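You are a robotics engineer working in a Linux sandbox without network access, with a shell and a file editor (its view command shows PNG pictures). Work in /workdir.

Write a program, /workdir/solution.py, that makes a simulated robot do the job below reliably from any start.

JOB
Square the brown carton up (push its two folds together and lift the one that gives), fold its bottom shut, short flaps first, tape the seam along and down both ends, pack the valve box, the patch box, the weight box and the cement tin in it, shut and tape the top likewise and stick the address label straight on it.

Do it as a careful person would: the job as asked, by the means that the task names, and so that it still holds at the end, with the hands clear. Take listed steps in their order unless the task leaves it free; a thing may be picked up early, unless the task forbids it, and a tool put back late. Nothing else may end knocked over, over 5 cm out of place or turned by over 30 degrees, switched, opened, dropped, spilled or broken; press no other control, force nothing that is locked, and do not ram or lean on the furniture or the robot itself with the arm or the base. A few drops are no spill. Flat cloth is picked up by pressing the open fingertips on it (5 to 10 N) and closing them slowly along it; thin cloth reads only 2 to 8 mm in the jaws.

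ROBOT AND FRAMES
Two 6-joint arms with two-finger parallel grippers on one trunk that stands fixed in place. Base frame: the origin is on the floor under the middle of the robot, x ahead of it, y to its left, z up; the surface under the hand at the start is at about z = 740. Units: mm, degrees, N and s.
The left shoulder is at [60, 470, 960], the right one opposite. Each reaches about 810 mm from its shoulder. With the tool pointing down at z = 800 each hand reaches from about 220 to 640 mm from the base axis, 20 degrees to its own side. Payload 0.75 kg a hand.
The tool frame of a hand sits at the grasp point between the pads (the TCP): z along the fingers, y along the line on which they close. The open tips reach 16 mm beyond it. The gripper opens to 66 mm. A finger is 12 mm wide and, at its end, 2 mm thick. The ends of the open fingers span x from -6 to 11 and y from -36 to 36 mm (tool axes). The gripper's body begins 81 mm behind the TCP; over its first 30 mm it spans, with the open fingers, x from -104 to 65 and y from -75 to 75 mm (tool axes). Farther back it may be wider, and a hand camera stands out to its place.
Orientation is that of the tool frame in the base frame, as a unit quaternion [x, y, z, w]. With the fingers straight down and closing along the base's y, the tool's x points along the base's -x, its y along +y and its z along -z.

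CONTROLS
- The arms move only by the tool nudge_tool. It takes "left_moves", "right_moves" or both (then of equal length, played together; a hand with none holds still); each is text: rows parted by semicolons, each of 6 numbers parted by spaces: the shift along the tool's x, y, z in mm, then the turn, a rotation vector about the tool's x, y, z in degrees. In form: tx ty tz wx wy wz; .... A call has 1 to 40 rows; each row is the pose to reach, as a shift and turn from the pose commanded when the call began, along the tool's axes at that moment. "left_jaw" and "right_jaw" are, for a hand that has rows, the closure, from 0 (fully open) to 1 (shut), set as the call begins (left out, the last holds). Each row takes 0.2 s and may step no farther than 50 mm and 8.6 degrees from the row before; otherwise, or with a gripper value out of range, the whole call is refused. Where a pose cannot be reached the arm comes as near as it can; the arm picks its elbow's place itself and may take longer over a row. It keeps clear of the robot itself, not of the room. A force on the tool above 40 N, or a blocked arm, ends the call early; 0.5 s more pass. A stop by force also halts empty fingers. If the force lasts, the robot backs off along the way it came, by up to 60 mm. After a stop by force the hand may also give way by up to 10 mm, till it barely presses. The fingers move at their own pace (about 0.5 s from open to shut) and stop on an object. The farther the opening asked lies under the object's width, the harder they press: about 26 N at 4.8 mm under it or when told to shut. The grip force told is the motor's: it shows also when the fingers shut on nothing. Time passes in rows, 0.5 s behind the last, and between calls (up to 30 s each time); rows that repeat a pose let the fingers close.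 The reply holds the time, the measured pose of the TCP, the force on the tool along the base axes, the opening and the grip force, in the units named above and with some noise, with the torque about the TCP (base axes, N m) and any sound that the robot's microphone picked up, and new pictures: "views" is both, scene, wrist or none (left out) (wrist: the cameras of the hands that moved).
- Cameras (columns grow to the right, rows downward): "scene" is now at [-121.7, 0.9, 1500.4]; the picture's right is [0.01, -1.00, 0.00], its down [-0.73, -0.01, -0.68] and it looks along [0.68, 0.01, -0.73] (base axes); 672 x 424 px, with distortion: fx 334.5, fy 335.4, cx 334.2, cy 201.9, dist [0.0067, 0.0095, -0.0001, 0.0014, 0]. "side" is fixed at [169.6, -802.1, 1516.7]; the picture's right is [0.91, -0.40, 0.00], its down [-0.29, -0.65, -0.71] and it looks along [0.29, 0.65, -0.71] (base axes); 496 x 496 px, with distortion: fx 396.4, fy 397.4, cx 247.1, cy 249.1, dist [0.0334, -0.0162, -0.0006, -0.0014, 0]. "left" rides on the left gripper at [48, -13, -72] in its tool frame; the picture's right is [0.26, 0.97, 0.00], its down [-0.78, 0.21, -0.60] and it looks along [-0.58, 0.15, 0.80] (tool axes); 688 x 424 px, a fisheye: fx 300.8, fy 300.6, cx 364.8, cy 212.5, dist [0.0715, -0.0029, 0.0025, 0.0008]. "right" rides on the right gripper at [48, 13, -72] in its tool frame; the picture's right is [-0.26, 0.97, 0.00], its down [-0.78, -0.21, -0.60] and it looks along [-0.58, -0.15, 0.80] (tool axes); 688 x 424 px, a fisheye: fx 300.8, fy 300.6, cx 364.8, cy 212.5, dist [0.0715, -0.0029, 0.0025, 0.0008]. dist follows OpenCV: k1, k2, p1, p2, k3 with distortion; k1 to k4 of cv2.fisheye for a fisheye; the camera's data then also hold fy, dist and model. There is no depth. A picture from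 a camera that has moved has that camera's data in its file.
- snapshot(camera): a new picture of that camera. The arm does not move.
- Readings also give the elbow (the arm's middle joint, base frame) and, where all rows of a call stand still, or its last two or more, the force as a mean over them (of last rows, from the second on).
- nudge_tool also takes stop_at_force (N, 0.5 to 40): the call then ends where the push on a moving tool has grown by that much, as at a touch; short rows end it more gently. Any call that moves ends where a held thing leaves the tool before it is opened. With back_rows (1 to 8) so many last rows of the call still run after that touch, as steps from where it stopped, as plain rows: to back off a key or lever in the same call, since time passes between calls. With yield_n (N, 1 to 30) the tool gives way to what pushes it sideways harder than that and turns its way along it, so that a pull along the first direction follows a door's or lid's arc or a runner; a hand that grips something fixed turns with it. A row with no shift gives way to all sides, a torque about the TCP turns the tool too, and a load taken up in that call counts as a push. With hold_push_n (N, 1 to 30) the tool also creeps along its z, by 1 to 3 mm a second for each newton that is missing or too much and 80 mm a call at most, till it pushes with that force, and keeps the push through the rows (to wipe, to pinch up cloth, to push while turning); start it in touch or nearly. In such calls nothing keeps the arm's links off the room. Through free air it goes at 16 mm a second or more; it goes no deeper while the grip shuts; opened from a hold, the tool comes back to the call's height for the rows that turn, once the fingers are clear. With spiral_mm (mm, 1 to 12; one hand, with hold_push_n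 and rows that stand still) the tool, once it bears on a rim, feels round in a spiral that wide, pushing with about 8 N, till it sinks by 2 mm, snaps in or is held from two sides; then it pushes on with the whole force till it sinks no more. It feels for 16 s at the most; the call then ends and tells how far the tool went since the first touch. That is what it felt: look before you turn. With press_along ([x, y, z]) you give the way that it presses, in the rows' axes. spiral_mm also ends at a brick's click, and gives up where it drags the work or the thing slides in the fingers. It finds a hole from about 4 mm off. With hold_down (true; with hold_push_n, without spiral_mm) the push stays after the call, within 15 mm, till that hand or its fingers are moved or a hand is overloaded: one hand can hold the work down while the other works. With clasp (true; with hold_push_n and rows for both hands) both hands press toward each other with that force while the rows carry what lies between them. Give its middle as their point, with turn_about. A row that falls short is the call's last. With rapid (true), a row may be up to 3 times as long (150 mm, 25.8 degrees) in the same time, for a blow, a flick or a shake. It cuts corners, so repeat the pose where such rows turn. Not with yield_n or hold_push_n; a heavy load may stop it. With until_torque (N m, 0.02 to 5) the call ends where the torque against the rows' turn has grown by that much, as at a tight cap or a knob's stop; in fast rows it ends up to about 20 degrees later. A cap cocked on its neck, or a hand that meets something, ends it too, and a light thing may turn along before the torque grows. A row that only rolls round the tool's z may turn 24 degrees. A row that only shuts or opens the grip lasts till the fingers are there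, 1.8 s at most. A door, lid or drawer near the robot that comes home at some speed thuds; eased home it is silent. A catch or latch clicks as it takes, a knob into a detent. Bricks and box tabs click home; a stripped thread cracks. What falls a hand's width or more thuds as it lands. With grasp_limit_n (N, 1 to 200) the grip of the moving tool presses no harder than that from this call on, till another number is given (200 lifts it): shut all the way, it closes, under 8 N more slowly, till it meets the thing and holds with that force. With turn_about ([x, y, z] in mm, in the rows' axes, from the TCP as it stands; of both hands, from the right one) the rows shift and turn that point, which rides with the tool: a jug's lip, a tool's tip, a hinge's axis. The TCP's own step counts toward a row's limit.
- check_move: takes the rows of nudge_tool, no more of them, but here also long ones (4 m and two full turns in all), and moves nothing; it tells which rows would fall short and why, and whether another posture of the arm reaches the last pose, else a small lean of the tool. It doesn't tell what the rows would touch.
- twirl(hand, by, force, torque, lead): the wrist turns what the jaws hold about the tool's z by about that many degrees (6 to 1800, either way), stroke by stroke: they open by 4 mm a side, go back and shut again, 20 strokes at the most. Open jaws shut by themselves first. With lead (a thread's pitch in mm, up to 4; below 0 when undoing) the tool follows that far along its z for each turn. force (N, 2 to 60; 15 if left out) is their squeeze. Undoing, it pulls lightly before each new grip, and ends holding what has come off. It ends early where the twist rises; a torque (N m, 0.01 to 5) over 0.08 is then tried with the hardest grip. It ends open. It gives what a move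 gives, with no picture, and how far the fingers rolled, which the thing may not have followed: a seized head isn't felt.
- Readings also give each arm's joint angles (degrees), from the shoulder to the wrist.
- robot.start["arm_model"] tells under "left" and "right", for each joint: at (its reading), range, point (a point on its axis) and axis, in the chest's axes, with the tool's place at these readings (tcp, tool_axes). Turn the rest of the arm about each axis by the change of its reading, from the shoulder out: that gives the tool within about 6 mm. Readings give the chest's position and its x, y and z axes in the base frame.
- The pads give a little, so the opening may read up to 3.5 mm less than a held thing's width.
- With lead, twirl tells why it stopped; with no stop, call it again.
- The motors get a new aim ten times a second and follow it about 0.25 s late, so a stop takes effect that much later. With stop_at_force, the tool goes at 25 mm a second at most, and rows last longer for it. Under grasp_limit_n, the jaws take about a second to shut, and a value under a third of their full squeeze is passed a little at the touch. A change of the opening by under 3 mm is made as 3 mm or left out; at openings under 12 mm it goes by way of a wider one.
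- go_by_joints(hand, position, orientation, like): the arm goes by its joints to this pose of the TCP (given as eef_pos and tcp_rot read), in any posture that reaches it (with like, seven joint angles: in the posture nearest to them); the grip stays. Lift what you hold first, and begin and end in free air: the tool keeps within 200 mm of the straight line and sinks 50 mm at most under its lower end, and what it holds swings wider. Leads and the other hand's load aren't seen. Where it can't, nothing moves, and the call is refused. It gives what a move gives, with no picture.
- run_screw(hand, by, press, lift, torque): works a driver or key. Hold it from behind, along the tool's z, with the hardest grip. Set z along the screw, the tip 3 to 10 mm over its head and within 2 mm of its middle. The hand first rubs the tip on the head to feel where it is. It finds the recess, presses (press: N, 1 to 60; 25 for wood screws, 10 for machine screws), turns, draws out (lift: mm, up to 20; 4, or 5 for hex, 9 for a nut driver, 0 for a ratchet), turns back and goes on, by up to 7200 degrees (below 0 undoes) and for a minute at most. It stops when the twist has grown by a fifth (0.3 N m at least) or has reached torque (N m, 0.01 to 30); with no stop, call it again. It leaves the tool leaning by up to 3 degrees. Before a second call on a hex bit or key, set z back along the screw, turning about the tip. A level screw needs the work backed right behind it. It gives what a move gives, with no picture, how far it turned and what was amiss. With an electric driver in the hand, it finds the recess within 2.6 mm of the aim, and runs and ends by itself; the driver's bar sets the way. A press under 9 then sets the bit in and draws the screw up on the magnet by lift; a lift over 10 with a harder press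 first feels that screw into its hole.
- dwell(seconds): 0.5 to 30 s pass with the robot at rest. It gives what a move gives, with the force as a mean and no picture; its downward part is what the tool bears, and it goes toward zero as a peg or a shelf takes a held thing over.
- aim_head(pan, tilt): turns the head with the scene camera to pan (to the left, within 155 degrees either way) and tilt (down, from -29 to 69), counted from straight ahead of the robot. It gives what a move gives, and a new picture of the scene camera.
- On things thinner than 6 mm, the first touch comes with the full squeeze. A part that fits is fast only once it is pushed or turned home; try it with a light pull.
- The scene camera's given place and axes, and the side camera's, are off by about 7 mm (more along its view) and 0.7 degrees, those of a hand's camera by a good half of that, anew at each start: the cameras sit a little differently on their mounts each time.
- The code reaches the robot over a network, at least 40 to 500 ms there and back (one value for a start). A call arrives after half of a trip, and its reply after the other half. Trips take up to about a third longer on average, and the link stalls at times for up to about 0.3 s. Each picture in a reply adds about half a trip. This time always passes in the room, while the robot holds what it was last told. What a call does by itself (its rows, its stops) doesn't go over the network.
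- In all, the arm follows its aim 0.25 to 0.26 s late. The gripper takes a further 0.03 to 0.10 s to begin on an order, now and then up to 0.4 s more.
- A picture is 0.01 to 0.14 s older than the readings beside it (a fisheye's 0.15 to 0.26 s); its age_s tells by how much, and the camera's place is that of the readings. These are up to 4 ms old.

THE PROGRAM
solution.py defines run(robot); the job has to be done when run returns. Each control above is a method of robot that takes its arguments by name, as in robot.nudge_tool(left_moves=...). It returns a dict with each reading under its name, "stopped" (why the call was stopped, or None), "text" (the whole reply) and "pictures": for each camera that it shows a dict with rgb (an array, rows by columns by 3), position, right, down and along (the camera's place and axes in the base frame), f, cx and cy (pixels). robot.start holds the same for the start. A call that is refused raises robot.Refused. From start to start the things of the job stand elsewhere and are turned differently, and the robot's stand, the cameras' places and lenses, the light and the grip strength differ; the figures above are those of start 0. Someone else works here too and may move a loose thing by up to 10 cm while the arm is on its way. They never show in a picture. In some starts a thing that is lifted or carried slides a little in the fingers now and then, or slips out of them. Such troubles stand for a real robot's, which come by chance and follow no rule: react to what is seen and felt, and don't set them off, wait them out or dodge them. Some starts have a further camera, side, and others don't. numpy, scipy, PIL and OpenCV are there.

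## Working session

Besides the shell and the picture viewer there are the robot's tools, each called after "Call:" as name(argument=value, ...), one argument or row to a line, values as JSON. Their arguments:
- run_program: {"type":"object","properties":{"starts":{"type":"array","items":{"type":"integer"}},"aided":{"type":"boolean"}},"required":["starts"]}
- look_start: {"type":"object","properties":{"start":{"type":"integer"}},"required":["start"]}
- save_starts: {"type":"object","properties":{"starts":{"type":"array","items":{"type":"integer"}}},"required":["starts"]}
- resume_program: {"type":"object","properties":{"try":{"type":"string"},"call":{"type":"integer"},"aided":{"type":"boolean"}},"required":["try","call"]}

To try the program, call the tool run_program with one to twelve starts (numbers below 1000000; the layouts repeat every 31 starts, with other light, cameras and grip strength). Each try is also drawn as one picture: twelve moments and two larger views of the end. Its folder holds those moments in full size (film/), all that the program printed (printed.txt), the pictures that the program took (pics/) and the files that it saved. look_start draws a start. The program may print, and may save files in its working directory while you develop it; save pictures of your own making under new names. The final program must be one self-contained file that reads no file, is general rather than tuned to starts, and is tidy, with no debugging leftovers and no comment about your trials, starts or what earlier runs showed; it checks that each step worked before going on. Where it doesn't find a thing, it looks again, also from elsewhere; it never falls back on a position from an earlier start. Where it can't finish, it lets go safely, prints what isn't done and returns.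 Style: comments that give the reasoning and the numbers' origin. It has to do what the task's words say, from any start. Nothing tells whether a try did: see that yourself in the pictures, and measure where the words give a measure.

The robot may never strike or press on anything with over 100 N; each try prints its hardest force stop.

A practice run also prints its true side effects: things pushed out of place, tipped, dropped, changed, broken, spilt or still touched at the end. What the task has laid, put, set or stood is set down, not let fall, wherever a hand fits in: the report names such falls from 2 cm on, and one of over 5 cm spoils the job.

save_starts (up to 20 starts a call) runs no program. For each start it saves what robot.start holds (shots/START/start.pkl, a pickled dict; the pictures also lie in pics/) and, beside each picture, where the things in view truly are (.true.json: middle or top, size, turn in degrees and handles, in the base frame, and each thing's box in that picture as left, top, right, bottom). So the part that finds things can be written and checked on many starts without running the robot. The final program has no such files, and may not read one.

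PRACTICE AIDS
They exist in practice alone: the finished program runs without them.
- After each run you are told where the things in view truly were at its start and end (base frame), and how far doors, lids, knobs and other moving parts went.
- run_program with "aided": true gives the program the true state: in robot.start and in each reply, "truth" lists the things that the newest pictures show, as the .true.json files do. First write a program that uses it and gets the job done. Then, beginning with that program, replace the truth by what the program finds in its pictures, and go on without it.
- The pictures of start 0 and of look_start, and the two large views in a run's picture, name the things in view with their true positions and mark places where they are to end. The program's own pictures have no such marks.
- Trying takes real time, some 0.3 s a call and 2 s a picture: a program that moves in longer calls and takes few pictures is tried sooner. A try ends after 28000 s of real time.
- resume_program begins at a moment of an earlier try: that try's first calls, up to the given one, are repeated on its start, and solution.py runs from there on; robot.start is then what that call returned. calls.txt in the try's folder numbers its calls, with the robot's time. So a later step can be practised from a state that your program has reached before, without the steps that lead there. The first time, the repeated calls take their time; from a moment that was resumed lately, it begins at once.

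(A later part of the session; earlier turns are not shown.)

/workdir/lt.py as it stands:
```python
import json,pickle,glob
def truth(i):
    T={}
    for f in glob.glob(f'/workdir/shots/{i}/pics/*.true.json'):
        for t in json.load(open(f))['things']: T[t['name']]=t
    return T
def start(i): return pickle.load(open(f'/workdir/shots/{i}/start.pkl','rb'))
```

```bash
cd /workdir && cat src/a_geometry.py src/b_view.py src/d_things.py
```

```text
import itertools
import math

import cv2
import numpy as np
from scipy import ndimage
from scipy.optimize import least_squares
from scipy.spatial.transform import Rotation

L, R = "left", "right"
X, Y, Z = np.eye(3)
TABLE = 740.0


class Trouble(Exception):
    """A step did not do what it should."""


# ---------------------------------------------------------------- geometry (mm, degrees, 4 x 4 poses)

def vec(*a):
    return np.array(a, float)


def norm(v):
    return float(np.linalg.norm(v))


def unit(v):
    return np.asarray(v, float) / norm(v)


def sin(deg):
    return math.sin(math.radians(deg))


def cos(deg):
    return math.cos(math.radians(deg))


def wrap(a, period=360.0):
    return (a + period / 2) % period - period / 2


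def rot(axis, deg):
    x, y, z = unit(axis)
    c, s = cos(deg), sin(deg)
    k = 1 - c
    return np.array([[c + x * x * k, x * y * k - z * s, x * z * k + y * s],
                     [x * y * k + z * s, c + y * y * k, y * z * k - x * s],
                     [x * z * k - y * s, y * z * k + x * s, c + z * z * k]])


def rotv(v):
    return rot(v, norm(v)) if norm(v) > 1e-9 else np.eye(3)


def logr(m):
    return np.degrees(Rotation.from_matrix(m).as_rotvec())


def pose(p=(0, 0, 0), r=None):
    t = np.eye(4)
    t[:3, 3] = p
    if r is not None:
        t[:3, :3] = r
    return t


def level(x, y, yaw, z=TABLE):
    return pose((x, y, z), rot(Z, yaw))


def yaw_of(t):
    return math.degrees(math.atan2(t[1, 0], t[0, 0]))


def inv(t):
    return pose(-t[:3, :3].T @ t[:3, 3], t[:3, :3].T)


def at(t, p):
    return np.asarray(p, float) @ t[:3, :3].T + t[:3, 3]


def shifted(t, d):
    return pose(t[:3, 3] + d, t[:3, :3])


def backed(t, mm):
    """The tool drawn back along its own axis."""
    return shifted(t, -mm * t[:3, 2])


def axes(z, y=None, x=None):
    """The turn whose z is given and whose y (or x) lies as near to the given one as it can."""
    z = unit(z)
    y = np.cross(z, x) if y is None else y
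    y = unit(y - z * np.dot(y, z))
    return np.column_stack([np.cross(y, z), y, z])


def lean(deg, way):
    """Straight down, leant by deg toward the level direction way."""
    return -Z * cos(deg) + unit(way) * sin(deg)


def blend(a, b, s):
    return pose(a[:3, 3] * (1 - s) + b[:3, 3] * s, a[:3, :3] @ rotv(s * logr(a[:3, :3].T @ b[:3, :3])))


def gap(a, b):
    turn = math.degrees(math.acos(min(1.0, max(-1.0, (np.sum(a[:3, :3] * b[:3, :3]) - 1) / 2))))
    return norm(a[:3, 3] - b[:3, 3]), turn


def between(a, b, mm=30, deg=6):
    """Poses after a up to b, in steps no longer than mm and deg."""
    d, r = gap(a, b)
    n = max(1, math.ceil(max(d / mm, r / deg) - 1e-6))
    return [blend(a, b, (k + 1) / n) for k in range(n)]


def chain(poses, mm=30, deg=6):
    return [poses[0]] + [t for a, b in zip(poses, poses[1:]) for t in between(a, b, mm, deg)]


def grid(*ranges):
    return np.array(list(itertools.product(*ranges)), float)


def block(xs, ys, zs):
    return grid(xs, ys, zs)


def ring(x, y, radius, heights, n=16):
    return np.array([(x + radius * cos(360 * k / n), y + radius * sin(360 * k / n), z) for z in heights for k in range(n)])


# ---------------------------------------------------------------- the arm
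# Link lengths and joint ranges are those of robot.start["arm_model"]; the third of its seven joints is fixed.

SHOULDER = {L: vec(60, 470, 960), R: vec(60, -470, 960)}
MIRROR = {L: -1.0, R: 1.0}
UPPER_ARM, FOREARM, WRIST = vec(59.55, 0, 300), 300.0, 199.7
Q_LO, Q_HI = vec(-175, -104, 2, -175, -105, -175), vec(175, 70, 178, 175, 126, 175)
# What each joint's reading lacks of its true angle; the calibration fills this in.
ZERO = {L: np.zeros(6), R: np.zeros(6)}


def links(hand, q):
    """Elbow, wrist and tool pose."""
    m = MIRROR[hand]
    r2 = rot(Z, m * q[0]) @ rot(Y, q[1])
    r3 = r2 @ rot(Y, q[2])
    elbow = SHOULDER[hand] + r2 @ UPPER_ARM
    wrist = elbow + r3[:, 2] * FOREARM
    r6 = r3 @ rot(Z, m * q[3]) @ rot(Y, q[4]) @ rot(Z, m * q[5])
    return elbow, wrist, pose(wrist + r6[:, 2] * WRIST, r6)


def fk(hand, q):
    return links(hand, q)[2]


def slack_of_joints(hand, q):
    """Degrees left to the nearest end of a joint's range. A nearly straight elbow counts as an end too."""
    return min(np.min(q - Q_LO - ZERO[hand]), np.min(Q_HI + ZERO[hand] - q), q[2] - 18)


def postures(hand, t):
    """The sets of joint angles (elbow up, wrist bent either way) that put the tool at t."""
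    m = MIRROR[hand]
    w = t[:3, 3] - WRIST * t[:3, 2] - SHOULDER[hand]
    upper = norm(UPPER_ARM)
    c = (w @ w - upper ** 2 - FOREARM ** 2) / (2 * upper * FOREARM)
    if abs(c) > 1:
        return []
    bend, knee = math.acos(c), math.atan2(UPPER_ARM[0], UPPER_ARM[2])
    q1 = math.degrees(math.atan2(w[1], w[0]))
    q2 = math.degrees(math.atan2(math.hypot(w[0], w[1]), w[2]) - knee
                      - math.atan2(FOREARM * math.sin(bend), upper + FOREARM * math.cos(bend)))
    q3 = math.degrees(bend + knee)
    r = (rot(Z, q1) @ rot(Y, q2 + q3)).T @ t[:3, :3]
    found = []
    for s in (1, -1):
        q5 = s * math.degrees(math.acos(min(1.0, max(-1.0, r[2, 2]))))
        q4 = math.degrees(math.atan2(s * r[1, 2], s * r[0, 2]))
        q6 = math.degrees(math.atan2(s * r[2, 1], -s * r[2, 0]))
        found.append(vec(m * q1, q2, q3, m * q4, q5, m * q6))
    return [q for q in found if slack_of_joints(hand, q) > -4]


def ik(hand, t, near):
    return min(postures(hand, t), key=lambda q: np.abs(q - near)[3:].sum(), default=None)


def follow(hand, poses, q):
    """Joint angles along the poses from q on, or None where the arm would have to jump."""
    path = []
    for t in poses:
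        before, q = q, ik(hand, t, q)
        if q is None or np.abs(q - before).max() > 45:
            return None
        path.append(q)
    return path


def ways(hand, poses):
    """(joint slack, first joint angles) for each posture that carries through all the poses."""
    poses = chain(poses, 50, 8)
    paths = filter(None, (follow(hand, poses, q) for q in postures(hand, poses[0])))
    # Within 10 degrees of a straight wrist, small turns of the tool swing the forearm's roll about.
    return [(min(min(slack_of_joints(hand, q), abs(q[4]) - 6) for q in path), path[0]) for path in paths]


def ease(hand, poses):
    """The joint slack of the best way through the poses; below 0, there is none."""
    return max((slack for slack, _ in ways(hand, poses)), default=-99.0)


# ---------------------------------------------------------------- pictures

# Colours are taken as (log R/G, log G/B, mean log): the first two hardly change with light and shade.
# The bench's wood is at this place when grey is at (0, 0); each camera's colour cast is reckoned from it.
WOOD = vec(0.20, 0.31)


class View:
    """One picture with its camera's model."""

    def __init__(self, picture):
        self.rgb = picture["rgb"]
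        u, _, vt = np.linalg.svd(np.column_stack([picture["right"], picture["down"], picture["along"]]))
        self.pose = pose(picture["position"], u @ vt)
        self.f = vec(picture["f"], picture.get("fy", picture["f"]))
        self.c = vec(picture["cx"], picture["cy"])
        self.k = np.array(picture.get("dist", np.zeros(5)), float)
        self.fisheye = picture.get("model") == "fisheye"
        r, g, b = np.moveaxis(np.log(self.rgb.astype(np.float32) + 4), 2, 0)
        self.tone = np.dstack([r - g, g - b, (r + g + b) / 3])

    @property
    def eye(self):
        return self.pose[:3, 3]

    def _bend(self, a):
        k = self.k
        return a * (1 + k[0] * a ** 2 + k[1] * a ** 4 + k[2] * a ** 6 + k[3] * a ** 8)

    def _warp(self, x, y):
        k = self.k
        r2 = np.minimum(x * x + y * y, 4.0)
        g = 1 + r2 * (k[0] + r2 * (k[1] + r2 * k[4]))
        return (x * g + 2 * k[2] * x * y + k[3] * (r2 + 2 * x * x),
                y * g + k[2] * (r2 + 2 * y * y) + 2 * k[3] * x * y)

    def pixel(self, points):
        x, y, z = np.moveaxis(at(inv(self.pose), points), -1, 0)
        if self.fisheye:
            r = np.hypot(x, y) + 1e-9
            g = self._bend(np.minimum(np.arctan2(r, z), 1.7)) / r
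            u, v = x * g, y * g
        else:
            z = np.maximum(z, 1.0)
            u, v = self._warp(x / z, y / z)
        return np.stack([u, v], -1) * self.f + self.c

    def ray(self, pixels):
        u, v = np.moveaxis((np.asarray(pixels, float) - self.c) / self.f, -1, 0)
        if self.fisheye:
            a = r = np.hypot(u, v) + 1e-9
            for _ in range(12):
                a = a - 0.8 * (self._bend(a) - r)
            d = np.stack([u / r * np.sin(a), v / r * np.sin(a), np.cos(a)], -1)
        else:
            x, y = u, v
            for _ in range(8):
                a, b = self._warp(x, y)
                x, y = x + u - a, y + v - b
            d = np.stack([x, y, np.ones_like(x)], -1)
            d /= np.linalg.norm(d, axis=-1, keepdims=True)
        return d @ self.pose[:3, :3].T

    def at_height(self, pixels, z):
        d = self.ray(pixels)
        return self.eye + d * ((z - self.eye[2]) / np.minimum(d[..., 2], -1e-3))[..., None]

    def holds(self, pixels, margin=2):
        return np.all((pixels > margin) & (pixels < vec(*self.rgb.shape[1::-1]) - 1 - margin), -1)

    def read(self, pixels, image=None):
        image = self.tone if image is None else image
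        rows = pixels.reshape(-1, pixels.shape[-2], 2).astype(np.float32)
        values = cv2.remap(image, rows[..., 0], rows[..., 1], cv2.INTER_LINEAR, borderMode=cv2.BORDER_REPLICATE)
        return values.reshape(pixels.shape[:-1] + image.shape[2:])


def colour_cast(views):
    """What a camera adds to the tones, from the warm part of what it shows of the bench."""
    bench = grid(range(310, 620, 6), range(-700, 330, 6), [TABLE])
    tones = np.vstack([v.read(p[v.holds(p)]) for v in views for p in [v.pixel(bench)] if v.holds(p).any()])
    wood = tones[tones[:, :2].sum(1) > 0.25]
    return (np.median(wood, 0) - vec(*WOOD, 0)).astype(np.float32)


def colour_mask(view, name):
    """Bounds between the printed colours and the wood, which lie 0.3 or more apart in tone."""
    u, v, light = np.moveaxis(cv2.GaussianBlur(view.tone, (0, 0), 0.6), 2, 0)
    return {"green": lambda: (u < -0.15) & (v > -0.02),
            "blue": lambda: (v < -0.2) & (u < -0.08) & (light > -1.6),
            "red": lambda: (u > 0.36) & (v < 0.02 + 0.45 * u - 0.1 * u * u),
            "yellow": lambda: (v > 0.62) & (u < 0.04 + 0.25 * v),
            "white": lambda: (light > 0.1) & (np.abs(u) < 0.13) & (v < 0.16) & (v > -0.2),
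            "wood": lambda: (np.abs(u - WOOD[0]) < 0.12) & (np.abs(v - WOOD[1]) < 0.17) & (light > -1.1)}[name]()


def blobs(view, name, bridge):
    """Outlines (pixels) of the patches of a colour; parts under bridge pixels apart, as by print, count as one."""
    mask = cv2.morphologyEx(colour_mask(view, name).astype(np.uint8), cv2.MORPH_OPEN, np.ones((2, 2), np.uint8))
    mask &= colour_mask(view, name)
    disc = cv2.getStructuringElement(cv2.MORPH_ELLIPSE, (bridge | 1, bridge | 1))
    count, groups = cv2.connectedComponents(cv2.dilate(mask, disc))
    groups *= mask
    found = [np.argwhere(groups == k)[:, ::-1] for k in np.flatnonzero(np.bincount(groups.ravel(), minlength=count) > 25) if k]
    return [cv2.convexHull(p.astype(np.int32))[:, 0].astype(float) for p in found]


def fit_outline(view, outline, shape, guesses, spread):
    """Fits a convex shape to a patch: in each of 24 directions both must reach equally far.

    shape(x) gives the shape's corners. Returns x and the mean miss in mm."""
    rays = view.ray(outline)
    frame = axes(rays.mean(0), view.pose[:3, 1])
    compass = ring(0, 0, 1, [0], 24)[:, :2].T

    def reach(directions):
        p = directions @ frame
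        return (p[:, :2] / p[:, 2:] @ compass).max(0)

    seen = reach(rays) + 0.5 / view.f[0]
    far = norm(shape(guesses[0]).mean(0) - view.eye)
    blur = max(1.0, 0.6 * far / view.f[0])

    def fit(x0):
        def misses(x):
            return np.r_[far * (reach(shape(x) - view.eye) - seen), (x - x0) / spread]
        result = least_squares(misses, x0, loss="soft_l1", f_scale=blur, max_nfev=30)
        return result.x, float(np.abs(result.fun[:24]).mean())

    return min((fit(np.array(x0, float)) for x0 in guesses), key=lambda f: f[1])


# ---------------------------------------------------------------- models of flat panels, fitted by their edges

def dots(lines, counts):
    """Points spread along lines (n x 2 x 3), and the lines' directions there."""
    which = np.repeat(np.arange(len(lines)), counts)
    share = np.concatenate([(np.arange(n) + 1.0) / (n + 1) for n in counts])[:, None]
    run = (lines[:, 1] - lines[:, 0])[which]
    return lines[which, 0] + share * run, run / np.linalg.norm(run, axis=1, keepdims=True)


def dot_counts(lines, step):
    return np.maximum(2, np.linalg.norm(lines[:, 1] - lines[:, 0], axis=1) // step).astype(int)


def unhidden(eye, points, panels):
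    """Which points no panel (a parallelogram of four corners) hides. A panel doesn't hide what lies on it."""
    free = np.ones(len(points), bool)
    sight = points - eye
    far = np.linalg.norm(sight, axis=1)
    for corner, a, _, b in panels:
        frame = np.linalg.inv(np.column_stack([a - corner, b - corner, unit(np.cross(a - corner, b - corner))]))
        e, d = frame @ (eye - corner), sight @ frame.T
        s = -e[2] / np.where(np.abs(d[:, 2]) < 1e-9, 1e-9, d[:, 2])
        hit = e[:2] + s[:, None] * d[:, :2]
        free &= ~((s > 0) & ((1 - s) * far > 6) & np.all((hit > 0) & (hit < 1), 1))
    return free


# Card against wood differs little in hue and card against card not at all, so hue counts double and light counts.
EDGE_WEIGHTS = np.float32([2.5, 1.5, 1.0])


def is_robot(tones):
    """The arms are dark and grey."""
    return (tones[..., 2] < -0.35) & (tones[..., 0] + tones[..., 1] < 0.2)


def across(view, points, along):
    pixels = view.pixel(points)
    d = view.pixel(points + along) - pixels
    d /= np.linalg.norm(d, axis=1, keepdims=True) + 1e-9
    return pixels, d, d[:, ::-1] * (-1, 1)


def edge_marks(view, pixels, tangent, normal, span):
    """Across each point: where the tone changes fastest (pixels off), and how much each such place counts."""
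    steps = np.arange(-span - 3, span + 3.1)
    spots = (pixels[:, None, None] + steps[None, :, None, None] * normal[:, None, None]
             + vec(-2, -1, 0, 1, 2)[None, None, :, None] * tangent[:, None, None])
    tones = view.read(spots.reshape(len(pixels), -1, 2)).reshape(len(pixels), len(steps), 5, 3).mean(2)
    slope = np.linalg.norm(ndimage.gaussian_filter1d(tones, 0.8, 1, order=1) * EDGE_WEIGHTS, axis=2)
    before, here, after = slope[:, 2:-4], slope[:, 3:-3], slope[:, 4:-2]
    peak = (here >= before) & (here > after)
    offsets = steps[3:-3] + np.clip((after - before) / (2 * (2 * here - before - after) + 1e-6), -0.5, 0.5)
    hidden = is_robot(tones[:, :-6]) & is_robot(tones[:, 6:])
    return offsets, peak * ~hidden * here ** 2 / (here ** 2 + 0.06 ** 2), ~hidden[:, span]


def fit_edges(views, model, x0, spread, spans=(8, 4, 2)):
    """Moves a model onto the edges in the pictures. model(x) gives its lines and its panels.

    Every edge near a model point pulls, in a window that narrows, so that wood grain and print are outvoted.
    Returns x and how well the visible points lie on edges (0 to 1)."""
    x0, spread = np.array(x0, float), np.array(spread, float)
    x, counts, support = x0.copy(), dot_counts(model(x0)[0], 7), 0.0
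    for span in spans:
        lines, panels = model(x)
        points, along = dots(lines, counts)
        moved = [dots(model(x + 0.1 * e)[0], counts)[0] for e in np.eye(len(x))]
        slopes, offsets, weights = [], [], []
        for view in views:
            pixels, tangent, normal = across(view, points, along)
            use = np.flatnonzero(unhidden(view.eye, points, panels) & view.holds(pixels, 4))
            if len(use):
                off, weight, free = edge_marks(view, pixels[use], tangent[use], normal[use], span)
                slope = np.column_stack([np.sum((view.pixel(m) - pixels) * normal, 1) / 0.1 for m in moved])
                slopes.append(slope[use][free])
                offsets.append(off[free])
                weights.append(weight[free])
        if sum(map(len, slopes)) < 15:
            return x, 0.0
        slopes, offsets, weights = np.vstack(slopes), np.vstack(offsets), np.vstack(weights)
        step = np.zeros(len(x))
        for width in np.geomspace(span / 2, max(0.8, span / 5), 10):
            pull = weights * np.exp(-0.5 * ((offsets - (slopes @ step)[:, None]) / width) ** 2)
            share = pull / (pull.sum(1, keepdims=True) + 0.25)
            # Neighbouring points see the same edge, so four of them count as one against the first guess.
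            firm, aim = share.sum(1) / (4 * width ** 2), (share * offsets).sum(1) / (4 * width ** 2)
            step = np.linalg.solve((slopes.T * firm) @ slopes + np.diag(spread ** -2),
                                   slopes.T @ aim + (x0 - x) / spread ** 2)
        x, support = x + step, float(pull.max(1).mean())
    return x, support


def edge_maps(view):
    """For eight directions, how strong an edge runs that way near each pixel; and how rough the picture is there."""
    tone = cv2.GaussianBlur(view.tone, (0, 0), 1.0) * EDGE_WEIGHTS
    gx, gy = cv2.Sobel(tone, -1, 1, 0) / 8, cv2.Sobel(tone, -1, 0, 1) / 8
    maps = []
    for k in range(8):
        c, s = cos(22.5 * k), sin(22.5 * k)
        net = np.linalg.norm(c * gx + s * gy, axis=2) - np.linalg.norm(c * gy - s * gx, axis=2)
        net = np.maximum(net, 0) ** 2
        maps.append(cv2.GaussianBlur(net / (net + 0.05 ** 2), (0, 0), 1.2))
    rough = cv2.GaussianBlur(np.hypot(gx[..., 2], gy[..., 2]), (0, 0), 1.5)
    warm = view.tone[..., 0] + view.tone[..., 1]
    rough = np.where(is_robot(view.tone), 0.5, np.maximum(rough / (rough + 0.015), warm < 0.2))
    return np.array(maps), rough


def search_edges(view, model, x0, reach, turn, keep=3):
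    """The best rough places (x, y and yaw, the first three of x) of a plain brown model: edges on its lines,
    and no texture on its panels."""
    maps, rough = edge_maps(view)
    limit = np.array(rough.shape[::-1]) - 1
    shifts = grid(np.arange(-reach[0], reach[0] + 1, 6), np.arange(-reach[1], reach[1] + 1, 6), [0])
    found = []
    for yaw in np.arange(-turn, turn + 1, 3):
        x = np.array(x0, float)
        x[2] += yaw
        lines, panels = model(x)
        points, along = dots(lines, dot_counts(lines, 22))
        use = unhidden(view.eye, points, panels)
        normal = across(view, points[use], along[use])[2]
        way = np.round(np.degrees(np.arctan2(normal[:, 1], normal[:, 0])) / 22.5).astype(int) % 8
        inner = np.array([c + i * (a - c) + j * (b - c) for c, a, _, b in panels for i in (0.15, 0.5, 0.85) for j in (0.2, 0.8)])
        inner = inner[unhidden(view.eye, inner, panels)]
        u, v = np.moveaxis(np.clip(view.pixel(shifts[:, None] + np.vstack([points[use], inner])) + 0.5, 0, limit).astype(int), 2, 0)
        n = len(way)
        score = maps[way, v[:, :n], u[:, :n]].mean(1) - 0.6 * rough[v[:, n:], u[:, n:]].mean(1)
        for k in np.argsort(-score)[:20]:
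            found.append((score[k], np.r_[x[:2] + shifts[k, :2], x[2:]]))
    best = []
    for _, x in sorted(found, key=lambda f: -f[0]):
        if len(best) < keep and all(norm((x - other)[:3] * (1, 1, 2)) > 13 for other in best):
            best.append(x)
    return best


# ---------------------------------------------------------------- the things
# Sizes were measured on the things themselves. The carton's walls are 240 x 170 inside and 3.5 thick.

HALF_LONG, HALF_SHORT, FLAP = 122.0, 87.0, 85.0     # to the middle of the card
SHORT_DROP = 4.0                                    # the short flaps are hinged this much nearer the middle
ON_FLAPS, ON_BOTTOM = 187.0, 103.0                  # height of the upper long hinges, upside down and upright
FLAT_LONG, FLAT_HALF = 411.0, 136.0


def outline_of(panel):
    return [(panel[k], panel[(k + 1) % 4]) for k in range(4)]


def flat_model(x):
    """The flat carton. x: the middle of its left fold and its yaw; the carton lies toward that frame's -y."""
    frame = level(*x[:3], TABLE + 9)
    top = np.array([(-FLAT_HALF, 0, -3), (FLAT_HALF, 0, -3), (FLAT_HALF, -FLAT_LONG, 2), (-FLAT_HALF, -FLAT_LONG, 2)])
    slots = [((s * 52, -170, 3), (s * FLAT_HALF, -170, 3)) for s in (1, -1)]
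    return at(frame, np.array(outline_of(top) + slots)), at(frame, top[None])


def tube(frame, depth, skew, flaps):
    """Lines and panels of the opened carton. The frame is in the middle of one opening, with y along the seam and
    z out of the carton. flaps: how far the flaps at +y, -y, +x and -x are folded in; skew: degrees off square."""
    wide = (HALF_SHORT + 1) * vec(cos(skew), sin(skew), 0)
    long = (HALF_LONG + 1) * Y
    lines, panels = [], []
    for out, along, drop, angle in zip((long, -long, wide, -wide), (wide, wide, long, long), (SHORT_DROP, SHORT_DROP, 0, 0), flaps):
        inward = -unit(out - along * (out @ along) / (along @ along))
        hinge, foot, side = out - drop * Z, out - (depth - drop * (depth > 150)) * Z, along - 3 * unit(along)
        tip = hinge + FLAP * (Z * cos(angle) + inward * sin(angle))
        panels += [(foot - along, foot + along, hinge + along, hinge - along), (hinge - side, hinge + side, tip + side, tip - side)]
        lines += [(foot - along, foot + along)] + outline_of(panels[-1])
    lines += [(i * long + j * wide - depth * Z, i * long + j * wide) for i in (1, -1) for j in (1, -1)]
    return at(frame, np.array(lines)), at(frame, np.array(panels))


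def standing_model(height):
    """x: place and yaw, skew, and the four upper flaps."""
    return lambda x: tube(level(*x[:3], TABLE + height), height, x[3], x[4:])


def lying_frame(x):
    """The frame of the opening that faces the robot, for a carton on its side. x: place, yaw and skew."""
    return level(*x[:3], TABLE + 2 + HALF_SHORT * cos(x[3])) @ pose(-51 * X, rot(Y, -90))


def lying_model(x):
    return tube(lying_frame(x), ON_FLAPS, x[3], (0, 0, 0, 0))
```

```bash
cd /workdir && cat xb.py && cat calib.py && cat exp12.py
```

```text
# ---- experiment helpers
LOG = open("log.txt", "w")
def log(*a):
    print(*a, file=LOG); LOG.flush()
np.set_printoptions(precision=1, suppress=True, linewidth=200)
import pickle
CAL8 = [-0.2,-0.3,0.,0.1,0.3,6.1,5.2,2.5,6.9,-0.1,0.2,0.,-1.3,0.2,-1.1,4.1,1.5,-0.7,5.5,-0.5,3.3,-0.1,-0.5,-0.4,-0.7,-5.,1.3,0.5,0.4,-0.6]
def slack(h, q):
    e, w, t = links(h, q); s = SHOULDER[h]
    out = rot(Z, MIRROR[h] * q[0])[:, 0]
    fore, hand = (e + w) / 2, w + 110 * t[:3, 2]
    g2 = ((s + e) / 2 + fore + hand - 3 * s) @ out / 1000; g3 = (fore + hand - 2 * e) @ out / 1000
    return vec(0, 1.55 * g2, 0.7 * g3, 0, 0, 0), vec(0.2, 0.62 + 0.5 * abs(g2), 0.46, 0.3, 0.3, 0.3)
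class Bot:
    def __init__(s, robot, st=None, n=0):
        s.r = robot; s.n = n - 1; s.T = {}
        s.cal = Calibration(CAL8); s.off = {h: s.cal.offsets(h) for h in (L, R)}; ZERO.update(s.off)
        s.take(robot.start)
        if st and "raw" in st:
            s.cmd, s.raw, s.side, s.bias = st["cmd"], st["raw"], st["side"], st["bias"]
            if "off" not in st: s.cmd = {h: fk(h, ik(h, s.cmd[h], s.q[h]) + s.off[h]) for h in (L, R)}
        else:
            s.cmd = {h: s.pose[h].copy() for h in (L, R)}; s.raw = dict(s.read)
            s.side = {h: np.zeros(6) for h in (L, R)}; s.bias = {h: np.zeros(6) for h in (L, R)}
            for h in (L, R): s.jump(h, s.pose[h], s.q[h])
    def jump(s, h, t, near=None):
        q = ik(h, t, s.q[h] if near is None else near); sag, db = slack(h, q)
        s.side[h] = np.clip((q - s.q[h]) / 0.3, -1, 1); s.bias[h] = np.zeros(6)
        qc = q - s.off[h] - sag + s.side[h] * db
        s.cmd[h] = t; s.raw[h] = c = fk(h, qc)
        return s.call("go_by_joints", hand=h, position=c[:3, 3].tolist(), orientation=Rotation.from_matrix(c[:3, :3]).as_quat().tolist(), like=np.insert(qc, 2, 0).tolist())
    def take(s, o):
        s.o = {**getattr(s, "o", {}), **o}; s.n += 1
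        if L + "_eef_pos" in o:
            s.read = {h: pose(o[h + "_eef_pos"], Rotation.from_quat(o[h + "_tcp_rot"]).as_matrix()) for h in (L, R)}
            s.q = {h: np.delete(np.array(o[h + "_joint angles"], float), 2) + s.off[h] for h in (L, R)}
            s.pose = {h: fk(h, s.q[h]) for h in (L, R)}
        if o.get("pictures"):
            s.T = {t["name"]: t for t in o.get("truth", [])}; s.pics = o["pictures"]
        if hasattr(s, "cmd"):
            if o.get("stopped"):
                log("STOP", o["stopped"][:200])
                for h in (L, R):
                    s.cmd[h] = s.pose[h].copy(); s.raw[h] = s.read[h].copy(); s.bias[h] = np.zeros(6)
            pickle.dump(dict(cmd=s.cmd, raw=s.raw, side=s.side, bias=s.bias, off=s.off), open("cmd%03d.pkl" % s.n, "wb"))
            pickle.dump(({k: v for k, v in s.o.items() if k != "pictures"}, s.T), open("obs%03d.pkl" % s.n, "wb"))
            extra = [l for l in o["text"].split("\n") if not l.startswith(("t:", "left_", "right_", "chest", "head", "left joints", "right joints", "taken", "stop"))]
            if extra: log("  #%d" % s.n, extra)
        return o
    def call(s, name, **kw):
        return s.take(getattr(s.r, name)(**kw))
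    def send(s, paths, **kw):
        n = max(len(p) for p in paths.values())
        views = kw.pop("views", None)
        if views: n += 3
        raw = {}; want = {}
        for h, p in paths.items():
            p = want[h] = (list(p) + [p[-1]] * n)[:n]
            q = ik(h, s.cmd[h], s.q[h]); raw[h] = [s.raw[h]]
            if q is None: q = s.q[h]
            for k, t in enumerate(p):
                q2 = ik(h, t, q)
                assert q2 is not None and np.abs(q2 - q).max() < 70, "path %s row %d: %s -> %s at %s" % (h, k, q, q2, t[:3, 3])
                s.side[h] = np.clip(s.side[h] + (q2 - q) / 0.15, -1, 1)
                s.bias[h] = s.bias[h] * np.exp(-np.abs(q2 - q).max() / 40)
                sag, db = slack(h, q2); q = q2
                raw[h].append(fk(h, q - s.off[h] - sag + s.side[h] * db + s.bias[h]))
        rows = []
        for k in range(n):
            m = max(math.ceil(max(d / 49, r / 8.4, 1)) for d, r in (gap(raw[h][k], raw[h][k + 1]) for h in raw))
            rows += [({h: blend(raw[h][k], raw[h][k + 1], (i + 1) / m) for h in raw}, k) for i in range(m)]
        for i in range(0, len(rows), 40):
            part = rows[i:i + 40]; args = {}
            for h in paths:
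                c = inv(s.raw[h])
                args[h + "_moves"] = ";".join(" ".join("%.3f" % v for v in np.r_[(c @ r[h])[:3, 3], logr((c @ r[h])[:3, :3])]) for r, _ in part)
                s.raw[h] = part[-1][0][h]; s.cmd[h] = want[h][part[-1][1]]
            if views and i + 40 >= len(rows): args["views"] = views
            o = s.take(s.r.nudge_tool(**args, **kw))
            if o["stopped"]:
                assert "stop_at_force" in kw
                break
            assert "out of reach" not in o["text"]
        return o
    def settle(s, hands, **kw):
        for h in hands:
            e = ik(h, s.cmd[h], s.q[h]) - s.q[h]
            for j in range(6):
                if abs(e[j]) > 0.12:
                    if e[j] * s.side[h][j] > 0: s.bias[h][j] += e[j]
                    s.side[h][j] = np.sign(e[j])
        return s.send({h: [s.cmd[h]] * 2 for h in hands}, **kw)
    def line(s, a, b, mm=40, deg=8):
        d, r = gap(a, b)
        n = max(1, math.ceil(max(d / mm, r / deg)))
        return [blend(a, b, (i + 1) / n) for i in range(n)]
    def joint_path(s, h, t):
        q0 = ik(h, s.cmd[h], s.q[h]); q1 = ik(h, t, q0)
        assert q1 is not None, "no ik %s %s" % (h, t)
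        n = 2
        while True:
            p = [fk(h, q0 + (q1 - q0) * i / n) for i in range(n + 1)]
            if all(gap(a, b)[0] < 45 and gap(a, b)[1] < 8 for a, b in zip(p, p[1:])): return p[1:]
            n += 1
    def goto(s, t, **kw):
        return s.send({h: s.joint_path(h, p) for h, p in t.items()}, **kw)
    def move(s, t, mm=30, deg=6, fix=0, **kw):
        views = kw.pop("views", None)
        o = s.send({h: s.line(s.cmd[h], p, mm, deg) for h, p in t.items()}, views=None if fix else views, **kw)
        for k in range(fix):
            o = s.settle(list(t), views=views if k == fix - 1 else None)
        return o
    def jaw(s, h, mm, rows=4, **kw):
        return s.send({h: [s.cmd[h]] * rows}, **{h + "_jaw": float(np.clip(1 - mm / 66, 0, 1))}, **kw)
    def rep(s, tag="", hands=(L, R)):
        for h in hands:
            log("#%d" % s.n, tag, h[0], "at", s.pose[h][:3, 3], "err", s.pose[h][:3, 3] - s.cmd[h][:3, 3], logr(s.pose[h][:3, :3] @ s.cmd[h][:3, :3].T), "F", s.o.get(h + "_ft_force"), "w", s.o.get(h + "_grip_width"), s.o.get(h + "_finger_force"))
    def tru(s, *names):
        for n in names:
            t = s.T.get(n)
            log("   ", n, t and {k: v for k, v in t.items() if k in ("centre", "yaw", "tilt", "handles", "foot_top_z", "top")})
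    def carton(s):
        out = []
        for n, t in sorted(s.T.items()):
            if n.startswith("brown carton"):
                k = "".join(w[0] for w in n.split()[2:]) if "back" not in n else "K" + "".join(w[0] for w in n.split()[3:])
                if "now" in t: out.append("%s=%d" % (k, t["now"]) + (str([int(v) for v in t["centre"]]) if "wall" in n else ""))
                elif "centre" in t: out.append("C%s y%d t%d" % ([int(v) for v in t["centre"]], t["yaw"], t["tilt"]))
        log("    #%d carton" % s.n, " ".join(out))

CAM = {L: pose((48, -13, -72), axes((-0.58, 0.15, 0.80), vec(-0.78, 0.21, -0.60))), R: pose((48, 13, -72), axes((-0.58, -0.15, 0.80), vec(-0.78, -0.21, -0.60)))}
def look(h, eye, target, far):
    return pose(eye, axes(np.subtract(target, eye), np.array(far, float))) @ inv(CAM[h])
def down(p, yaw=0):
    return pose(p, rot(Z, yaw) @ axes(-Z, Y))
def tipat(p, z, x):
    r = axes(z, x=np.array(x, float))
    return pose(np.array(p, float) - 16 * r[:, 2], r)
def lean(deg, d):
    return -Z * math.cos(math.radians(deg)) + unit(d) * math.sin(math.radians(deg))
def state(b):
    b.call("snapshot", camera="scene")
def gun_frame(t):
    r = rot(Z, t["yaw"])
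    return pose(np.array(t["centre"]) + r @ vec(141.5, -50.5, 0), r)
def gun_grip(phi, x, z=-5):
    return pose((x, 33, z), axes(lean(phi, X), Y))
def gun_at(p, alpha, travel=-X):
    a = math.radians(alpha); t = unit(travel)
    xg = -t * math.cos(a) - Z * math.sin(a); zg = np.cross(Z, t)
    return pose(p, np.column_stack([xg, np.cross(zg, xg), zg]))

def truth_carton(T):
    """Frame of the carton (x long: right->left wall, y: front->back wall, z: bottom->top) and wall angle from the truth."""
    th = None
    for n, s in (("left", 1), ("right", 1), ("back", -1)):
        t = T.get("brown carton %s wall" % n)
        if t: th = t["now"] if s > 0 else 180 - t["now"]
    if th is None: th = 90
    c, s = math.cos(math.radians(th)), math.sin(math.radians(th))
    v = vec(-c, s, 0); n = vec(s, c, 0)
    mid = {"front": -85 * v - 1.75 * Y, "back": 85 * v + 1.75 * Y, "left": 120 * X + 1.75 * n, "right": -120 * X - 1.75 * n}
    a, b = [], []
    for k, m in mid.items():
        t = T.get("brown carton" if k == "front" else "brown carton %s wall" % k)
        if t: a.append(m); b.append(t["centre"])
        for e, sg in (("top", 1), ("bottom", -1)):
            t = T.get("brown carton %s %s flap" % (k, e))
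            if t: a.append(m + sg * Z * (51 if k in ("front", "back") else 47)); b.append(t["pivot"])
    a, b = np.array(a), np.array(b, float)
    r = Rotation.align_vectors(b - b.mean(0), a - a.mean(0))[0].as_matrix()
    return pose(b.mean(0) - r @ a.mean(0), r), th
def kt(b, tag=""):
    state(b); K, th = truth_carton(b.T)
    fl = " ".join("%s%s=%d" % (k[0] if k != "back" else "k", e[0], b.T["brown carton %s %s flap" % (k, e)]["now"]) for e in ("bottom", "top") for k in ("left", "right", "front", "back") if "brown carton %s %s flap" % (k, e) in b.T)
    log("    #%d %s K" % (b.n, tag), K[:3, 3], "l", K[:3, 0] * 10, "h", K[:3, 2] * 10, "th %.0f" % th, fl)
    return K
def clasp_poses(K, jaw, up, tilt, half, off=(0, 0, 0)):
    """Hands on the end walls; jaw: direction (carton frame) of the line of the two tips; up: side toward which the wrists are raised (and where the mount is)."""
    out = {}
    for h, s in ((L, 1), (R, -1)):
        s = s * (1 if K[1, 0] > 0 else -1)
        z = -s * X * math.cos(math.radians(abs(tilt))) - np.sign(tilt or 1) * np.array(up) * math.sin(math.radians(abs(tilt)))
        out[h] = K @ tipat(s * half * X + np.array(off, float), z, -np.array(up, float))
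    return out
def clasp2(K, mount, half, off=(0, 0, 0), tw=0, th=0):
    """Tips spread along the carton's y. mount: +-1, side (carton z) of the camera mount. tw: wrists raised toward +y, th: toward +z."""
    out = {}
    for h, s in ((L, 1), (R, -1)):
        s = s * (1 if K[1, 0] > 0 else -1)
        z = -s * X - math.tan(math.radians(tw)) * Y - math.tan(math.radians(th)) * Z
        out[h] = K @ tipat(s * half * X + np.array(off, float), z, -mount * Z)
    return out
def flap_tip(K, side, end, ang, r, gap=3.5, along=0):
    """Point on the outer face of a flap. side: outward normal of its wall (carton frame), end: +-1 (carton z)."""
    side = np.array(side, float); short = abs(side[0]) > 0.5
    hinge = side * (121.75 if short else 86.75) + end * Z * (47 if short else 51) + along * np.cross(Z, side)
    a = math.radians(ang)
    d = end * Z * math.cos(a) - side * math.sin(a); n = side * math.cos(a) + end * Z * math.sin(a)
    return at(K, hinge + r * d + gap * n)

J = lambda g: float(np.clip(1 - g / 66, 0, 1))
def top_frame(K):
    """W: middle of the upper opening at the long hinges' height; y along the seam (to the left), z up."""
    y = unit(K[:3, 0] * [1, 1, 0]); y = y * np.sign(y[1])
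    return pose(K[:3, 3] + 51 * Z, np.column_stack([np.cross(y, Z), y, Z]))
def through(b, ts, **kw):
    return b.send({h: b.line(b.cmd[h], ts[0][h]) + [t[h] for t in ts[1:]] for h in ts[0]}, **kw)
def long_pt(s, a, r, y, gp=2):
    ar = math.radians(a)
    return vec(s * (86.75 - r * math.sin(ar) + gp * math.cos(ar)), y, r * math.cos(ar) + gp * math.sin(ar))

def track(h, poses, q):
    """Joint angles along the poses from q on, or None where they break."""
    out = []
    for t in poses:
        q2 = ik(h, t, q)
        if q2 is None or np.abs(q2 - q).max() > 50: return None
        out.append(q2); q = q2
    return out
def enter(b, h, poses):
    """Go by joints to the first pose, in the posture that carries through all of them."""
    ok = [t for t in (track(h, poses, q) for q in ik_all(h, poses[0])) if t]
    assert ok, "no posture %s %s" % (h, [ik_all(h, p) for p in (poses[0], poses[-1])])
    best = min(ok, key=lambda t: np.abs(t[0] - b.q[h]).sum())
    log("   enter", h, best[0], best[-1])
    return b.jump(h, poses[0], best[0])
def grip2(phi, x, z=-5):
    return pose((x, 33, z), axes(lean(phi, X), -Y))
def gun_in_hand(b, SL=0):
    t = b.T.get("red tape gun")
    if not t: log("   no gun"); return None
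    c, h = (at(inv(b.pose[R]), p) for p in (t["centre"], t["handles"][0])); d = c - h
    phi = math.degrees(math.atan2(d[2], d[0])); slip = math.degrees(math.asin(-d[1] / norm(d))) - 10
    r = axes(lean(phi, X), -Y).T @ rot(Z, -slip * SL)
    G = pose(h - r @ vec(-235, 34, 0), r)
    log("   gun phi %.1f slip %.1f tcp in gun" % (phi, slip), inv(G)[:3, 3], "tilt", t["tilt"])
    return inv(G)


SURVEY = ((330, 330, 960, 0.0, 0.0, -60), (450, 380, 930, 0.6, -0.2, 0), (460, 200, 1000, 0.5, 0.9, 60),
          (300, 170, 930, 0.1, 0.7, -50), (380, 150, 1010, 0.0, 0.3, 40), (500, 280, 980, 0.9, 0.4, -40),
          (300, 400, 900, 0.3, 0.5, 70), (400, 260, 900, -0.1, 0.0, 10))


def survey_pose(hand, k):
    x, y, z, ahead, inward, roll = SURVEY[k]
    m = MIRROR[hand]
    return pose((x, -m * y, z), axes(vec(ahead, m * inward, -1), Y) @ rot(Z, m * roll))


def small(p):
    return pose(p[:3], rotv(p[3:6]))


class Calibration:
    def __init__(self, x=None):
        self.x = np.zeros(30) if x is None else np.array(x, float)

    def offsets(self, hand):
        return self.x[:6] if hand == L else self.x[12:18]

    def camera(self, name, given, q):
        if name == "scene":
            return given @ small(self.x[24:])
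        p = self.x[:12] if name == L else self.x[12:24]
        return fk(name, q + p[:6]) @ inv(fk(name, q)) @ given @ small(p[6:])

    def fit(self, shots):
        """shots: (camera name, view as given, joint readings)."""
        sift = cv2.SIFT_create(1500, contrastThreshold=0.02)
        found = []
        for name, view, _ in shots:
            points, words = sift.detectAndCompute(cv2.cvtColor(view.rgb, cv2.COLOR_RGB2GRAY), None)
            found.append((view.ray([p.pt for p in points]) @ view.pose[:3, :3], words))
        first, second, rays_a, rays_b = [], [], [], []
        for i in range(len(shots)):
            for j in range(i):
                pairs = [a for a, b in cv2.BFMatcher().knnMatch(found[i][1], found[j][1], k=2) if a.distance < 0.75 * b.distance]
                a, b = found[i][0][[p.queryIdx for p in pairs]], found[j][0][[p.trainIdx for p in pairs]]
                keep = (a[:, 2] > 0.3) & (b[:, 2] > 0.3) & (np.linalg.norm(a - b, axis=1) > 0.01)
                a, b = a[keep], b[keep]
                if len(a) < 15:
                    continue
                agree = cv2.findEssentialMat(a[:, :2] / a[:, 2:], b[:, :2] / b[:, 2:], np.eye(3), cv2.RANSAC, 0.999, 0.004)[1]
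                keep = np.flatnonzero(agree.ravel()) if agree is not None else []
                if len(keep) >= 12:
                    keep = keep[::1 + len(keep) // 80]
                    first += [i] * len(keep)
                    second += [j] * len(keep)
                    rays_a.append(a[keep])
                    rays_b.append(b[keep])
        rays_a, rays_b = np.vstack(rays_a), np.vstack(rays_b)
        arm = [0.7] * 3 + [4.0] * 3 + [4.0] * 3 + [0.3] * 3
        spread = np.array(arm + arm + [6.0] * 3 + [0.6] * 3)

        def misses(x):
            c = np.array([Calibration(x).camera(name, view.pose, q) for name, view, q in shots])
            a = np.einsum("nij,nj->ni", c[first, :3, :3], rays_a)
            b = np.einsum("nij,nj->ni", c[second, :3, :3], rays_b)
            base = c[second, :3, 3] - c[first, :3, 3]
            na, nb = np.cross(base, a), np.cross(base, b)
            return 300 * np.sum(na * b, 1) / np.sqrt(np.sum(na * na + nb * nb, 1))

        for scale in (8.0, 2.0, 0.5):
            self.x = least_squares(lambda x: np.r_[scale * np.arcsinh(misses(x) / scale) if scale > 4 else
                                                   scale * np.tanh(misses(x) / scale / 2) * 2, 0.7 * x / spread],
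                                   self.x, max_nfev=20).x
        e = np.abs(misses(self.x))
        kinds = [tuple(sorted((shots[i][0][0], shots[j][0][0]))) for i, j in zip(first, second)]
        self.report = {"".join(k): (int(sum(a == k for a in kinds)), round(float(np.median(e[[a == k for a in kinds]])), 2)) for k in set(kinds)}
        return float(np.median(e))
def run(robot):
    b = Bot(robot)
    shots = []
    for k in range(len(SURVEY)):
        b.goto({h: survey_pose(h, k) for h in (L, R)}, views="wrist")
        shots += [(h, View(b.pics[h]), b.q[h]) for h in (L, R)]
        if k == 1:
            b.call("aim_head", pan=-8, tilt=52); b.call("dwell", seconds=0.5); b.call("snapshot", camera="scene"); shots.append(("scene", View(b.pics["scene"]), None)); T = b.T
    c = Calibration(); t0 = time.time()
    log(c.fit(shots), c.report, time.time() - t0); log(c.x)
    pickle.dump(([(n, {k: v for k, v in vars(v).items()}, q) for n, v, q in shots], c.x, T), open("shots.pkl", "wb"))
```

```bash
cd /workdir && cat t0.py t1.py mk.py last.sh dry.py
```

```text
import json,glob,pickle,os,sys,time
for f in sorted(glob.glob('/workdir/src/*.py')): exec(compile(open(f).read(),f,'exec'))
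from lt import truth
np.set_printoptions(precision=1,suppress=True,linewidth=200)
def load(f,cast=True):
    f=f[:-4] if f.endswith('.png') else f
    d=json.load(open(f+'.json')); d['rgb']=cv2.imread(f+'.png')[:,:,::-1].copy(); v=View(d)
    if cast: v.tone-=colour_cast([v])
    return v
def draw(v,lines,panels=(),im=None,col=(0,255,255),s=1):
    im=cv2.resize(v.rgb[:,:,::-1],None,fx=s,fy=s,interpolation=cv2.INTER_CUBIC) if im is None else im
    p,_=dots(np.array(lines),dot_counts(np.array(lines),7)); p=p[unhidden(v.eye,p,panels)]
    for u in (v.pixel(p)+0.5)*s:
        if 0<=u[0]<im.shape[1] and 0<=u[1]<im.shape[0]: im[int(u[1]),int(u[0])]=col
    return im
def save(ims,name='a',cols=None):
    cols=cols or len(ims); ims=list(ims)
    h=max(i.shape[0] for i in ims); w=max(i.shape[1] for i in ims)
    ims=[cv2.copyMakeBorder(i,0,h-i.shape[0],0,w-i.shape[1],0) for i in ims]
    while len(ims)%cols: ims.append(np.zeros((h,w,3),np.uint8))
    cv2.imwrite(f'/workdir/v/{name}.png',np.vstack([np.hstack(ims[k:k+cols]) for k in range(0,len(ims),cols)]))
def crop(v,im,c,w=130,h=80,s=1):
    u=(v.pixel(np.array(c,float))*s).astype(int); w*=s; h*=s
    return cv2.copyMakeBorder(im,h,h,w,w,0)[max(0,u[1]):u[1]+2*h,max(0,u[0]):u[0]+2*w]
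exec(open('t0.py').read())
ims=[]
for n in range(31):
    v=load(f'shots/{n}/pics/000_scene'); T=truth(n); t0=time.time()
    c=search_edges(v,flat_model,(450,-20,0),(140,180),36)
    fits=[fit_edges([v],flat_model,x,(8,8,3),(4,2,2)) for x in c]
    x,s=max(fits,key=lambda f:f[1])
    t=T.get('brown carton'); e=''
    if t: F=level(*t['centre'][:2],t['yaw']+90)@pose((0,121,0)); e=np.r_[x[:2]-F[:2,3],x[2]-yaw_of(F)]
    print(n,x,'%.2f'%s,e,np.array([f[1] for f in fits])*100,'%.1fs'%(time.time()-t0))
    ims.append(crop(v,draw(v,*flat_model(x)),at(level(*x),(0,-205,0))))
save(ims,'a',6)
# usage: mk.py exp.py [run call]  -> builds solution.py for an experiment, with the commanded poses at that call
import sys,pickle,glob
src=''.join(open(f).read() for f in ['base.py','cam.py','calib.py','xb.py'])
if len(sys.argv)>2:
    d=glob.glob(f'runs/{int(sys.argv[2]):03d}_*')[0]; n=int(sys.argv[3])
    c=pickle.load(open(f'{d}/cmd{n:03d}.pkl','rb'))
    src+='\nRES=dict(st=%s,n=%d)\n'%('{'+','.join('%r:{%s}'%(k,','.join('%r:np.array(%r)'%(h,t.tolist()) for h,t in v.items())) for k,v in c.items())+'}' if 'raw' in c else None,n)
    print(d,n)
else: src+='\nRES={}\n'
open('solution.py','w').write(src+open(sys.argv[1]).read())
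#!/bin/bash
cd /workdir; D=$(ls -d runs/* | tail -1); ln -sfn $D cur; echo $D $(date +%H:%M); cat $D/log.txt 2>/dev/null | cut -c1-${1:-260}; tail -5 $D/printed.txt | cut -c1-300; ls $D/pics/ | grep png | sed 's/.png//' | tr '\n' ' ' | tail -c ${2:-500}
# usage: dry.py run call : runs solution.py on an ideal kinematic mock that begins at that moment (truth frozen)
import sys,pickle,glob,os,runpy,numpy as np
exec(open('/workdir/base.py').read())
d=glob.glob(f'/workdir/runs/{int(sys.argv[1]):03d}_*')[0]; n=int(sys.argv[2])
cmd=pickle.load(open(f'{d}/cmd{n:03d}.pkl','rb'))
cmd=cmd.get('raw',cmd)
fs=[f for f in sorted(glob.glob(f'{d}/obs*.pkl')) if int(f[-7:-4])>=n]
if fs: o,T=pickle.load(open(fs[0],'rb'))
else:
    o={}; T={'brown carton':dict(name='brown carton',centre=[385,-42,876]),'brown carton back wall':dict(name='brown carton back wall',centre=[551,-93,876],now=92),'brown carton left wall':dict(name='brown carton left wall',centre=[499,50,876],now=88),'brown carton right wall':dict(name='brown carton right wall',centre=[437,-185,876],now=88)}
class Mock:
    class Refused(Exception): pass
    def __init__(s):
        s.q={h:(np.delete(np.array(o[h+'_joint angles'],float),2) if o else ik(h,cmd[h])) for h in (L,R)}; s.start=s.reply()
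    def reply(s):
        r=dict(text='taken',stopped=None,pictures={'x':0},truth=list(T.values()))
        for h in (L,R):
            s.q[h]=ik(h,cmd[h],s.q[h])
            r.update({h+'_eef_pos':cmd[h][:3,3],h+'_tcp_rot':Rotation.from_matrix(cmd[h][:3,:3]).as_quat(),h+'_joint angles':np.insert(s.q[h],2,0),h+'_ft_force':[0,0,0],h+'_grip_width':20,h+'_finger_force':0})
        return r
    def nudge_tool(s,**k):
        for h in (L,R):
            if h+'_moves' in k:
                c=cmd[h]; last=np.eye(4)
                for row in k[h+'_moves'].split(';'):
                    v=np.array(row.split(),float); t=pose(v[:3],rotv(v[3:])); g=gap(last,t); assert g[0]<50 and g[1]<8.6,g
                    last=t; cmd[h]=c@t; s.q[h]=ik(h,cmd[h],s.q[h])
        return s.reply()
    def go_by_joints(s,hand,position,orientation,like=None):
        cmd[hand]=pose(position,Rotation.from_quat(orientation).as_matrix()); s.q[hand]=np.delete(like,2); return s.reply()
    def __getattr__(s,n): return lambda **k: s.reply()
os.makedirs('/tmp/dry',exist_ok=True); os.chdir('/tmp/dry')
try: runpy.run_path('/workdir/solution.py')['run'](Mock()); print('dry ok')
except Exception as e:
    import traceback; print([ (f.lineno,f.line[:110]) for f in traceback.extract_tb(e.__traceback__) if f.name=='run'], repr(e)[:300])
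```

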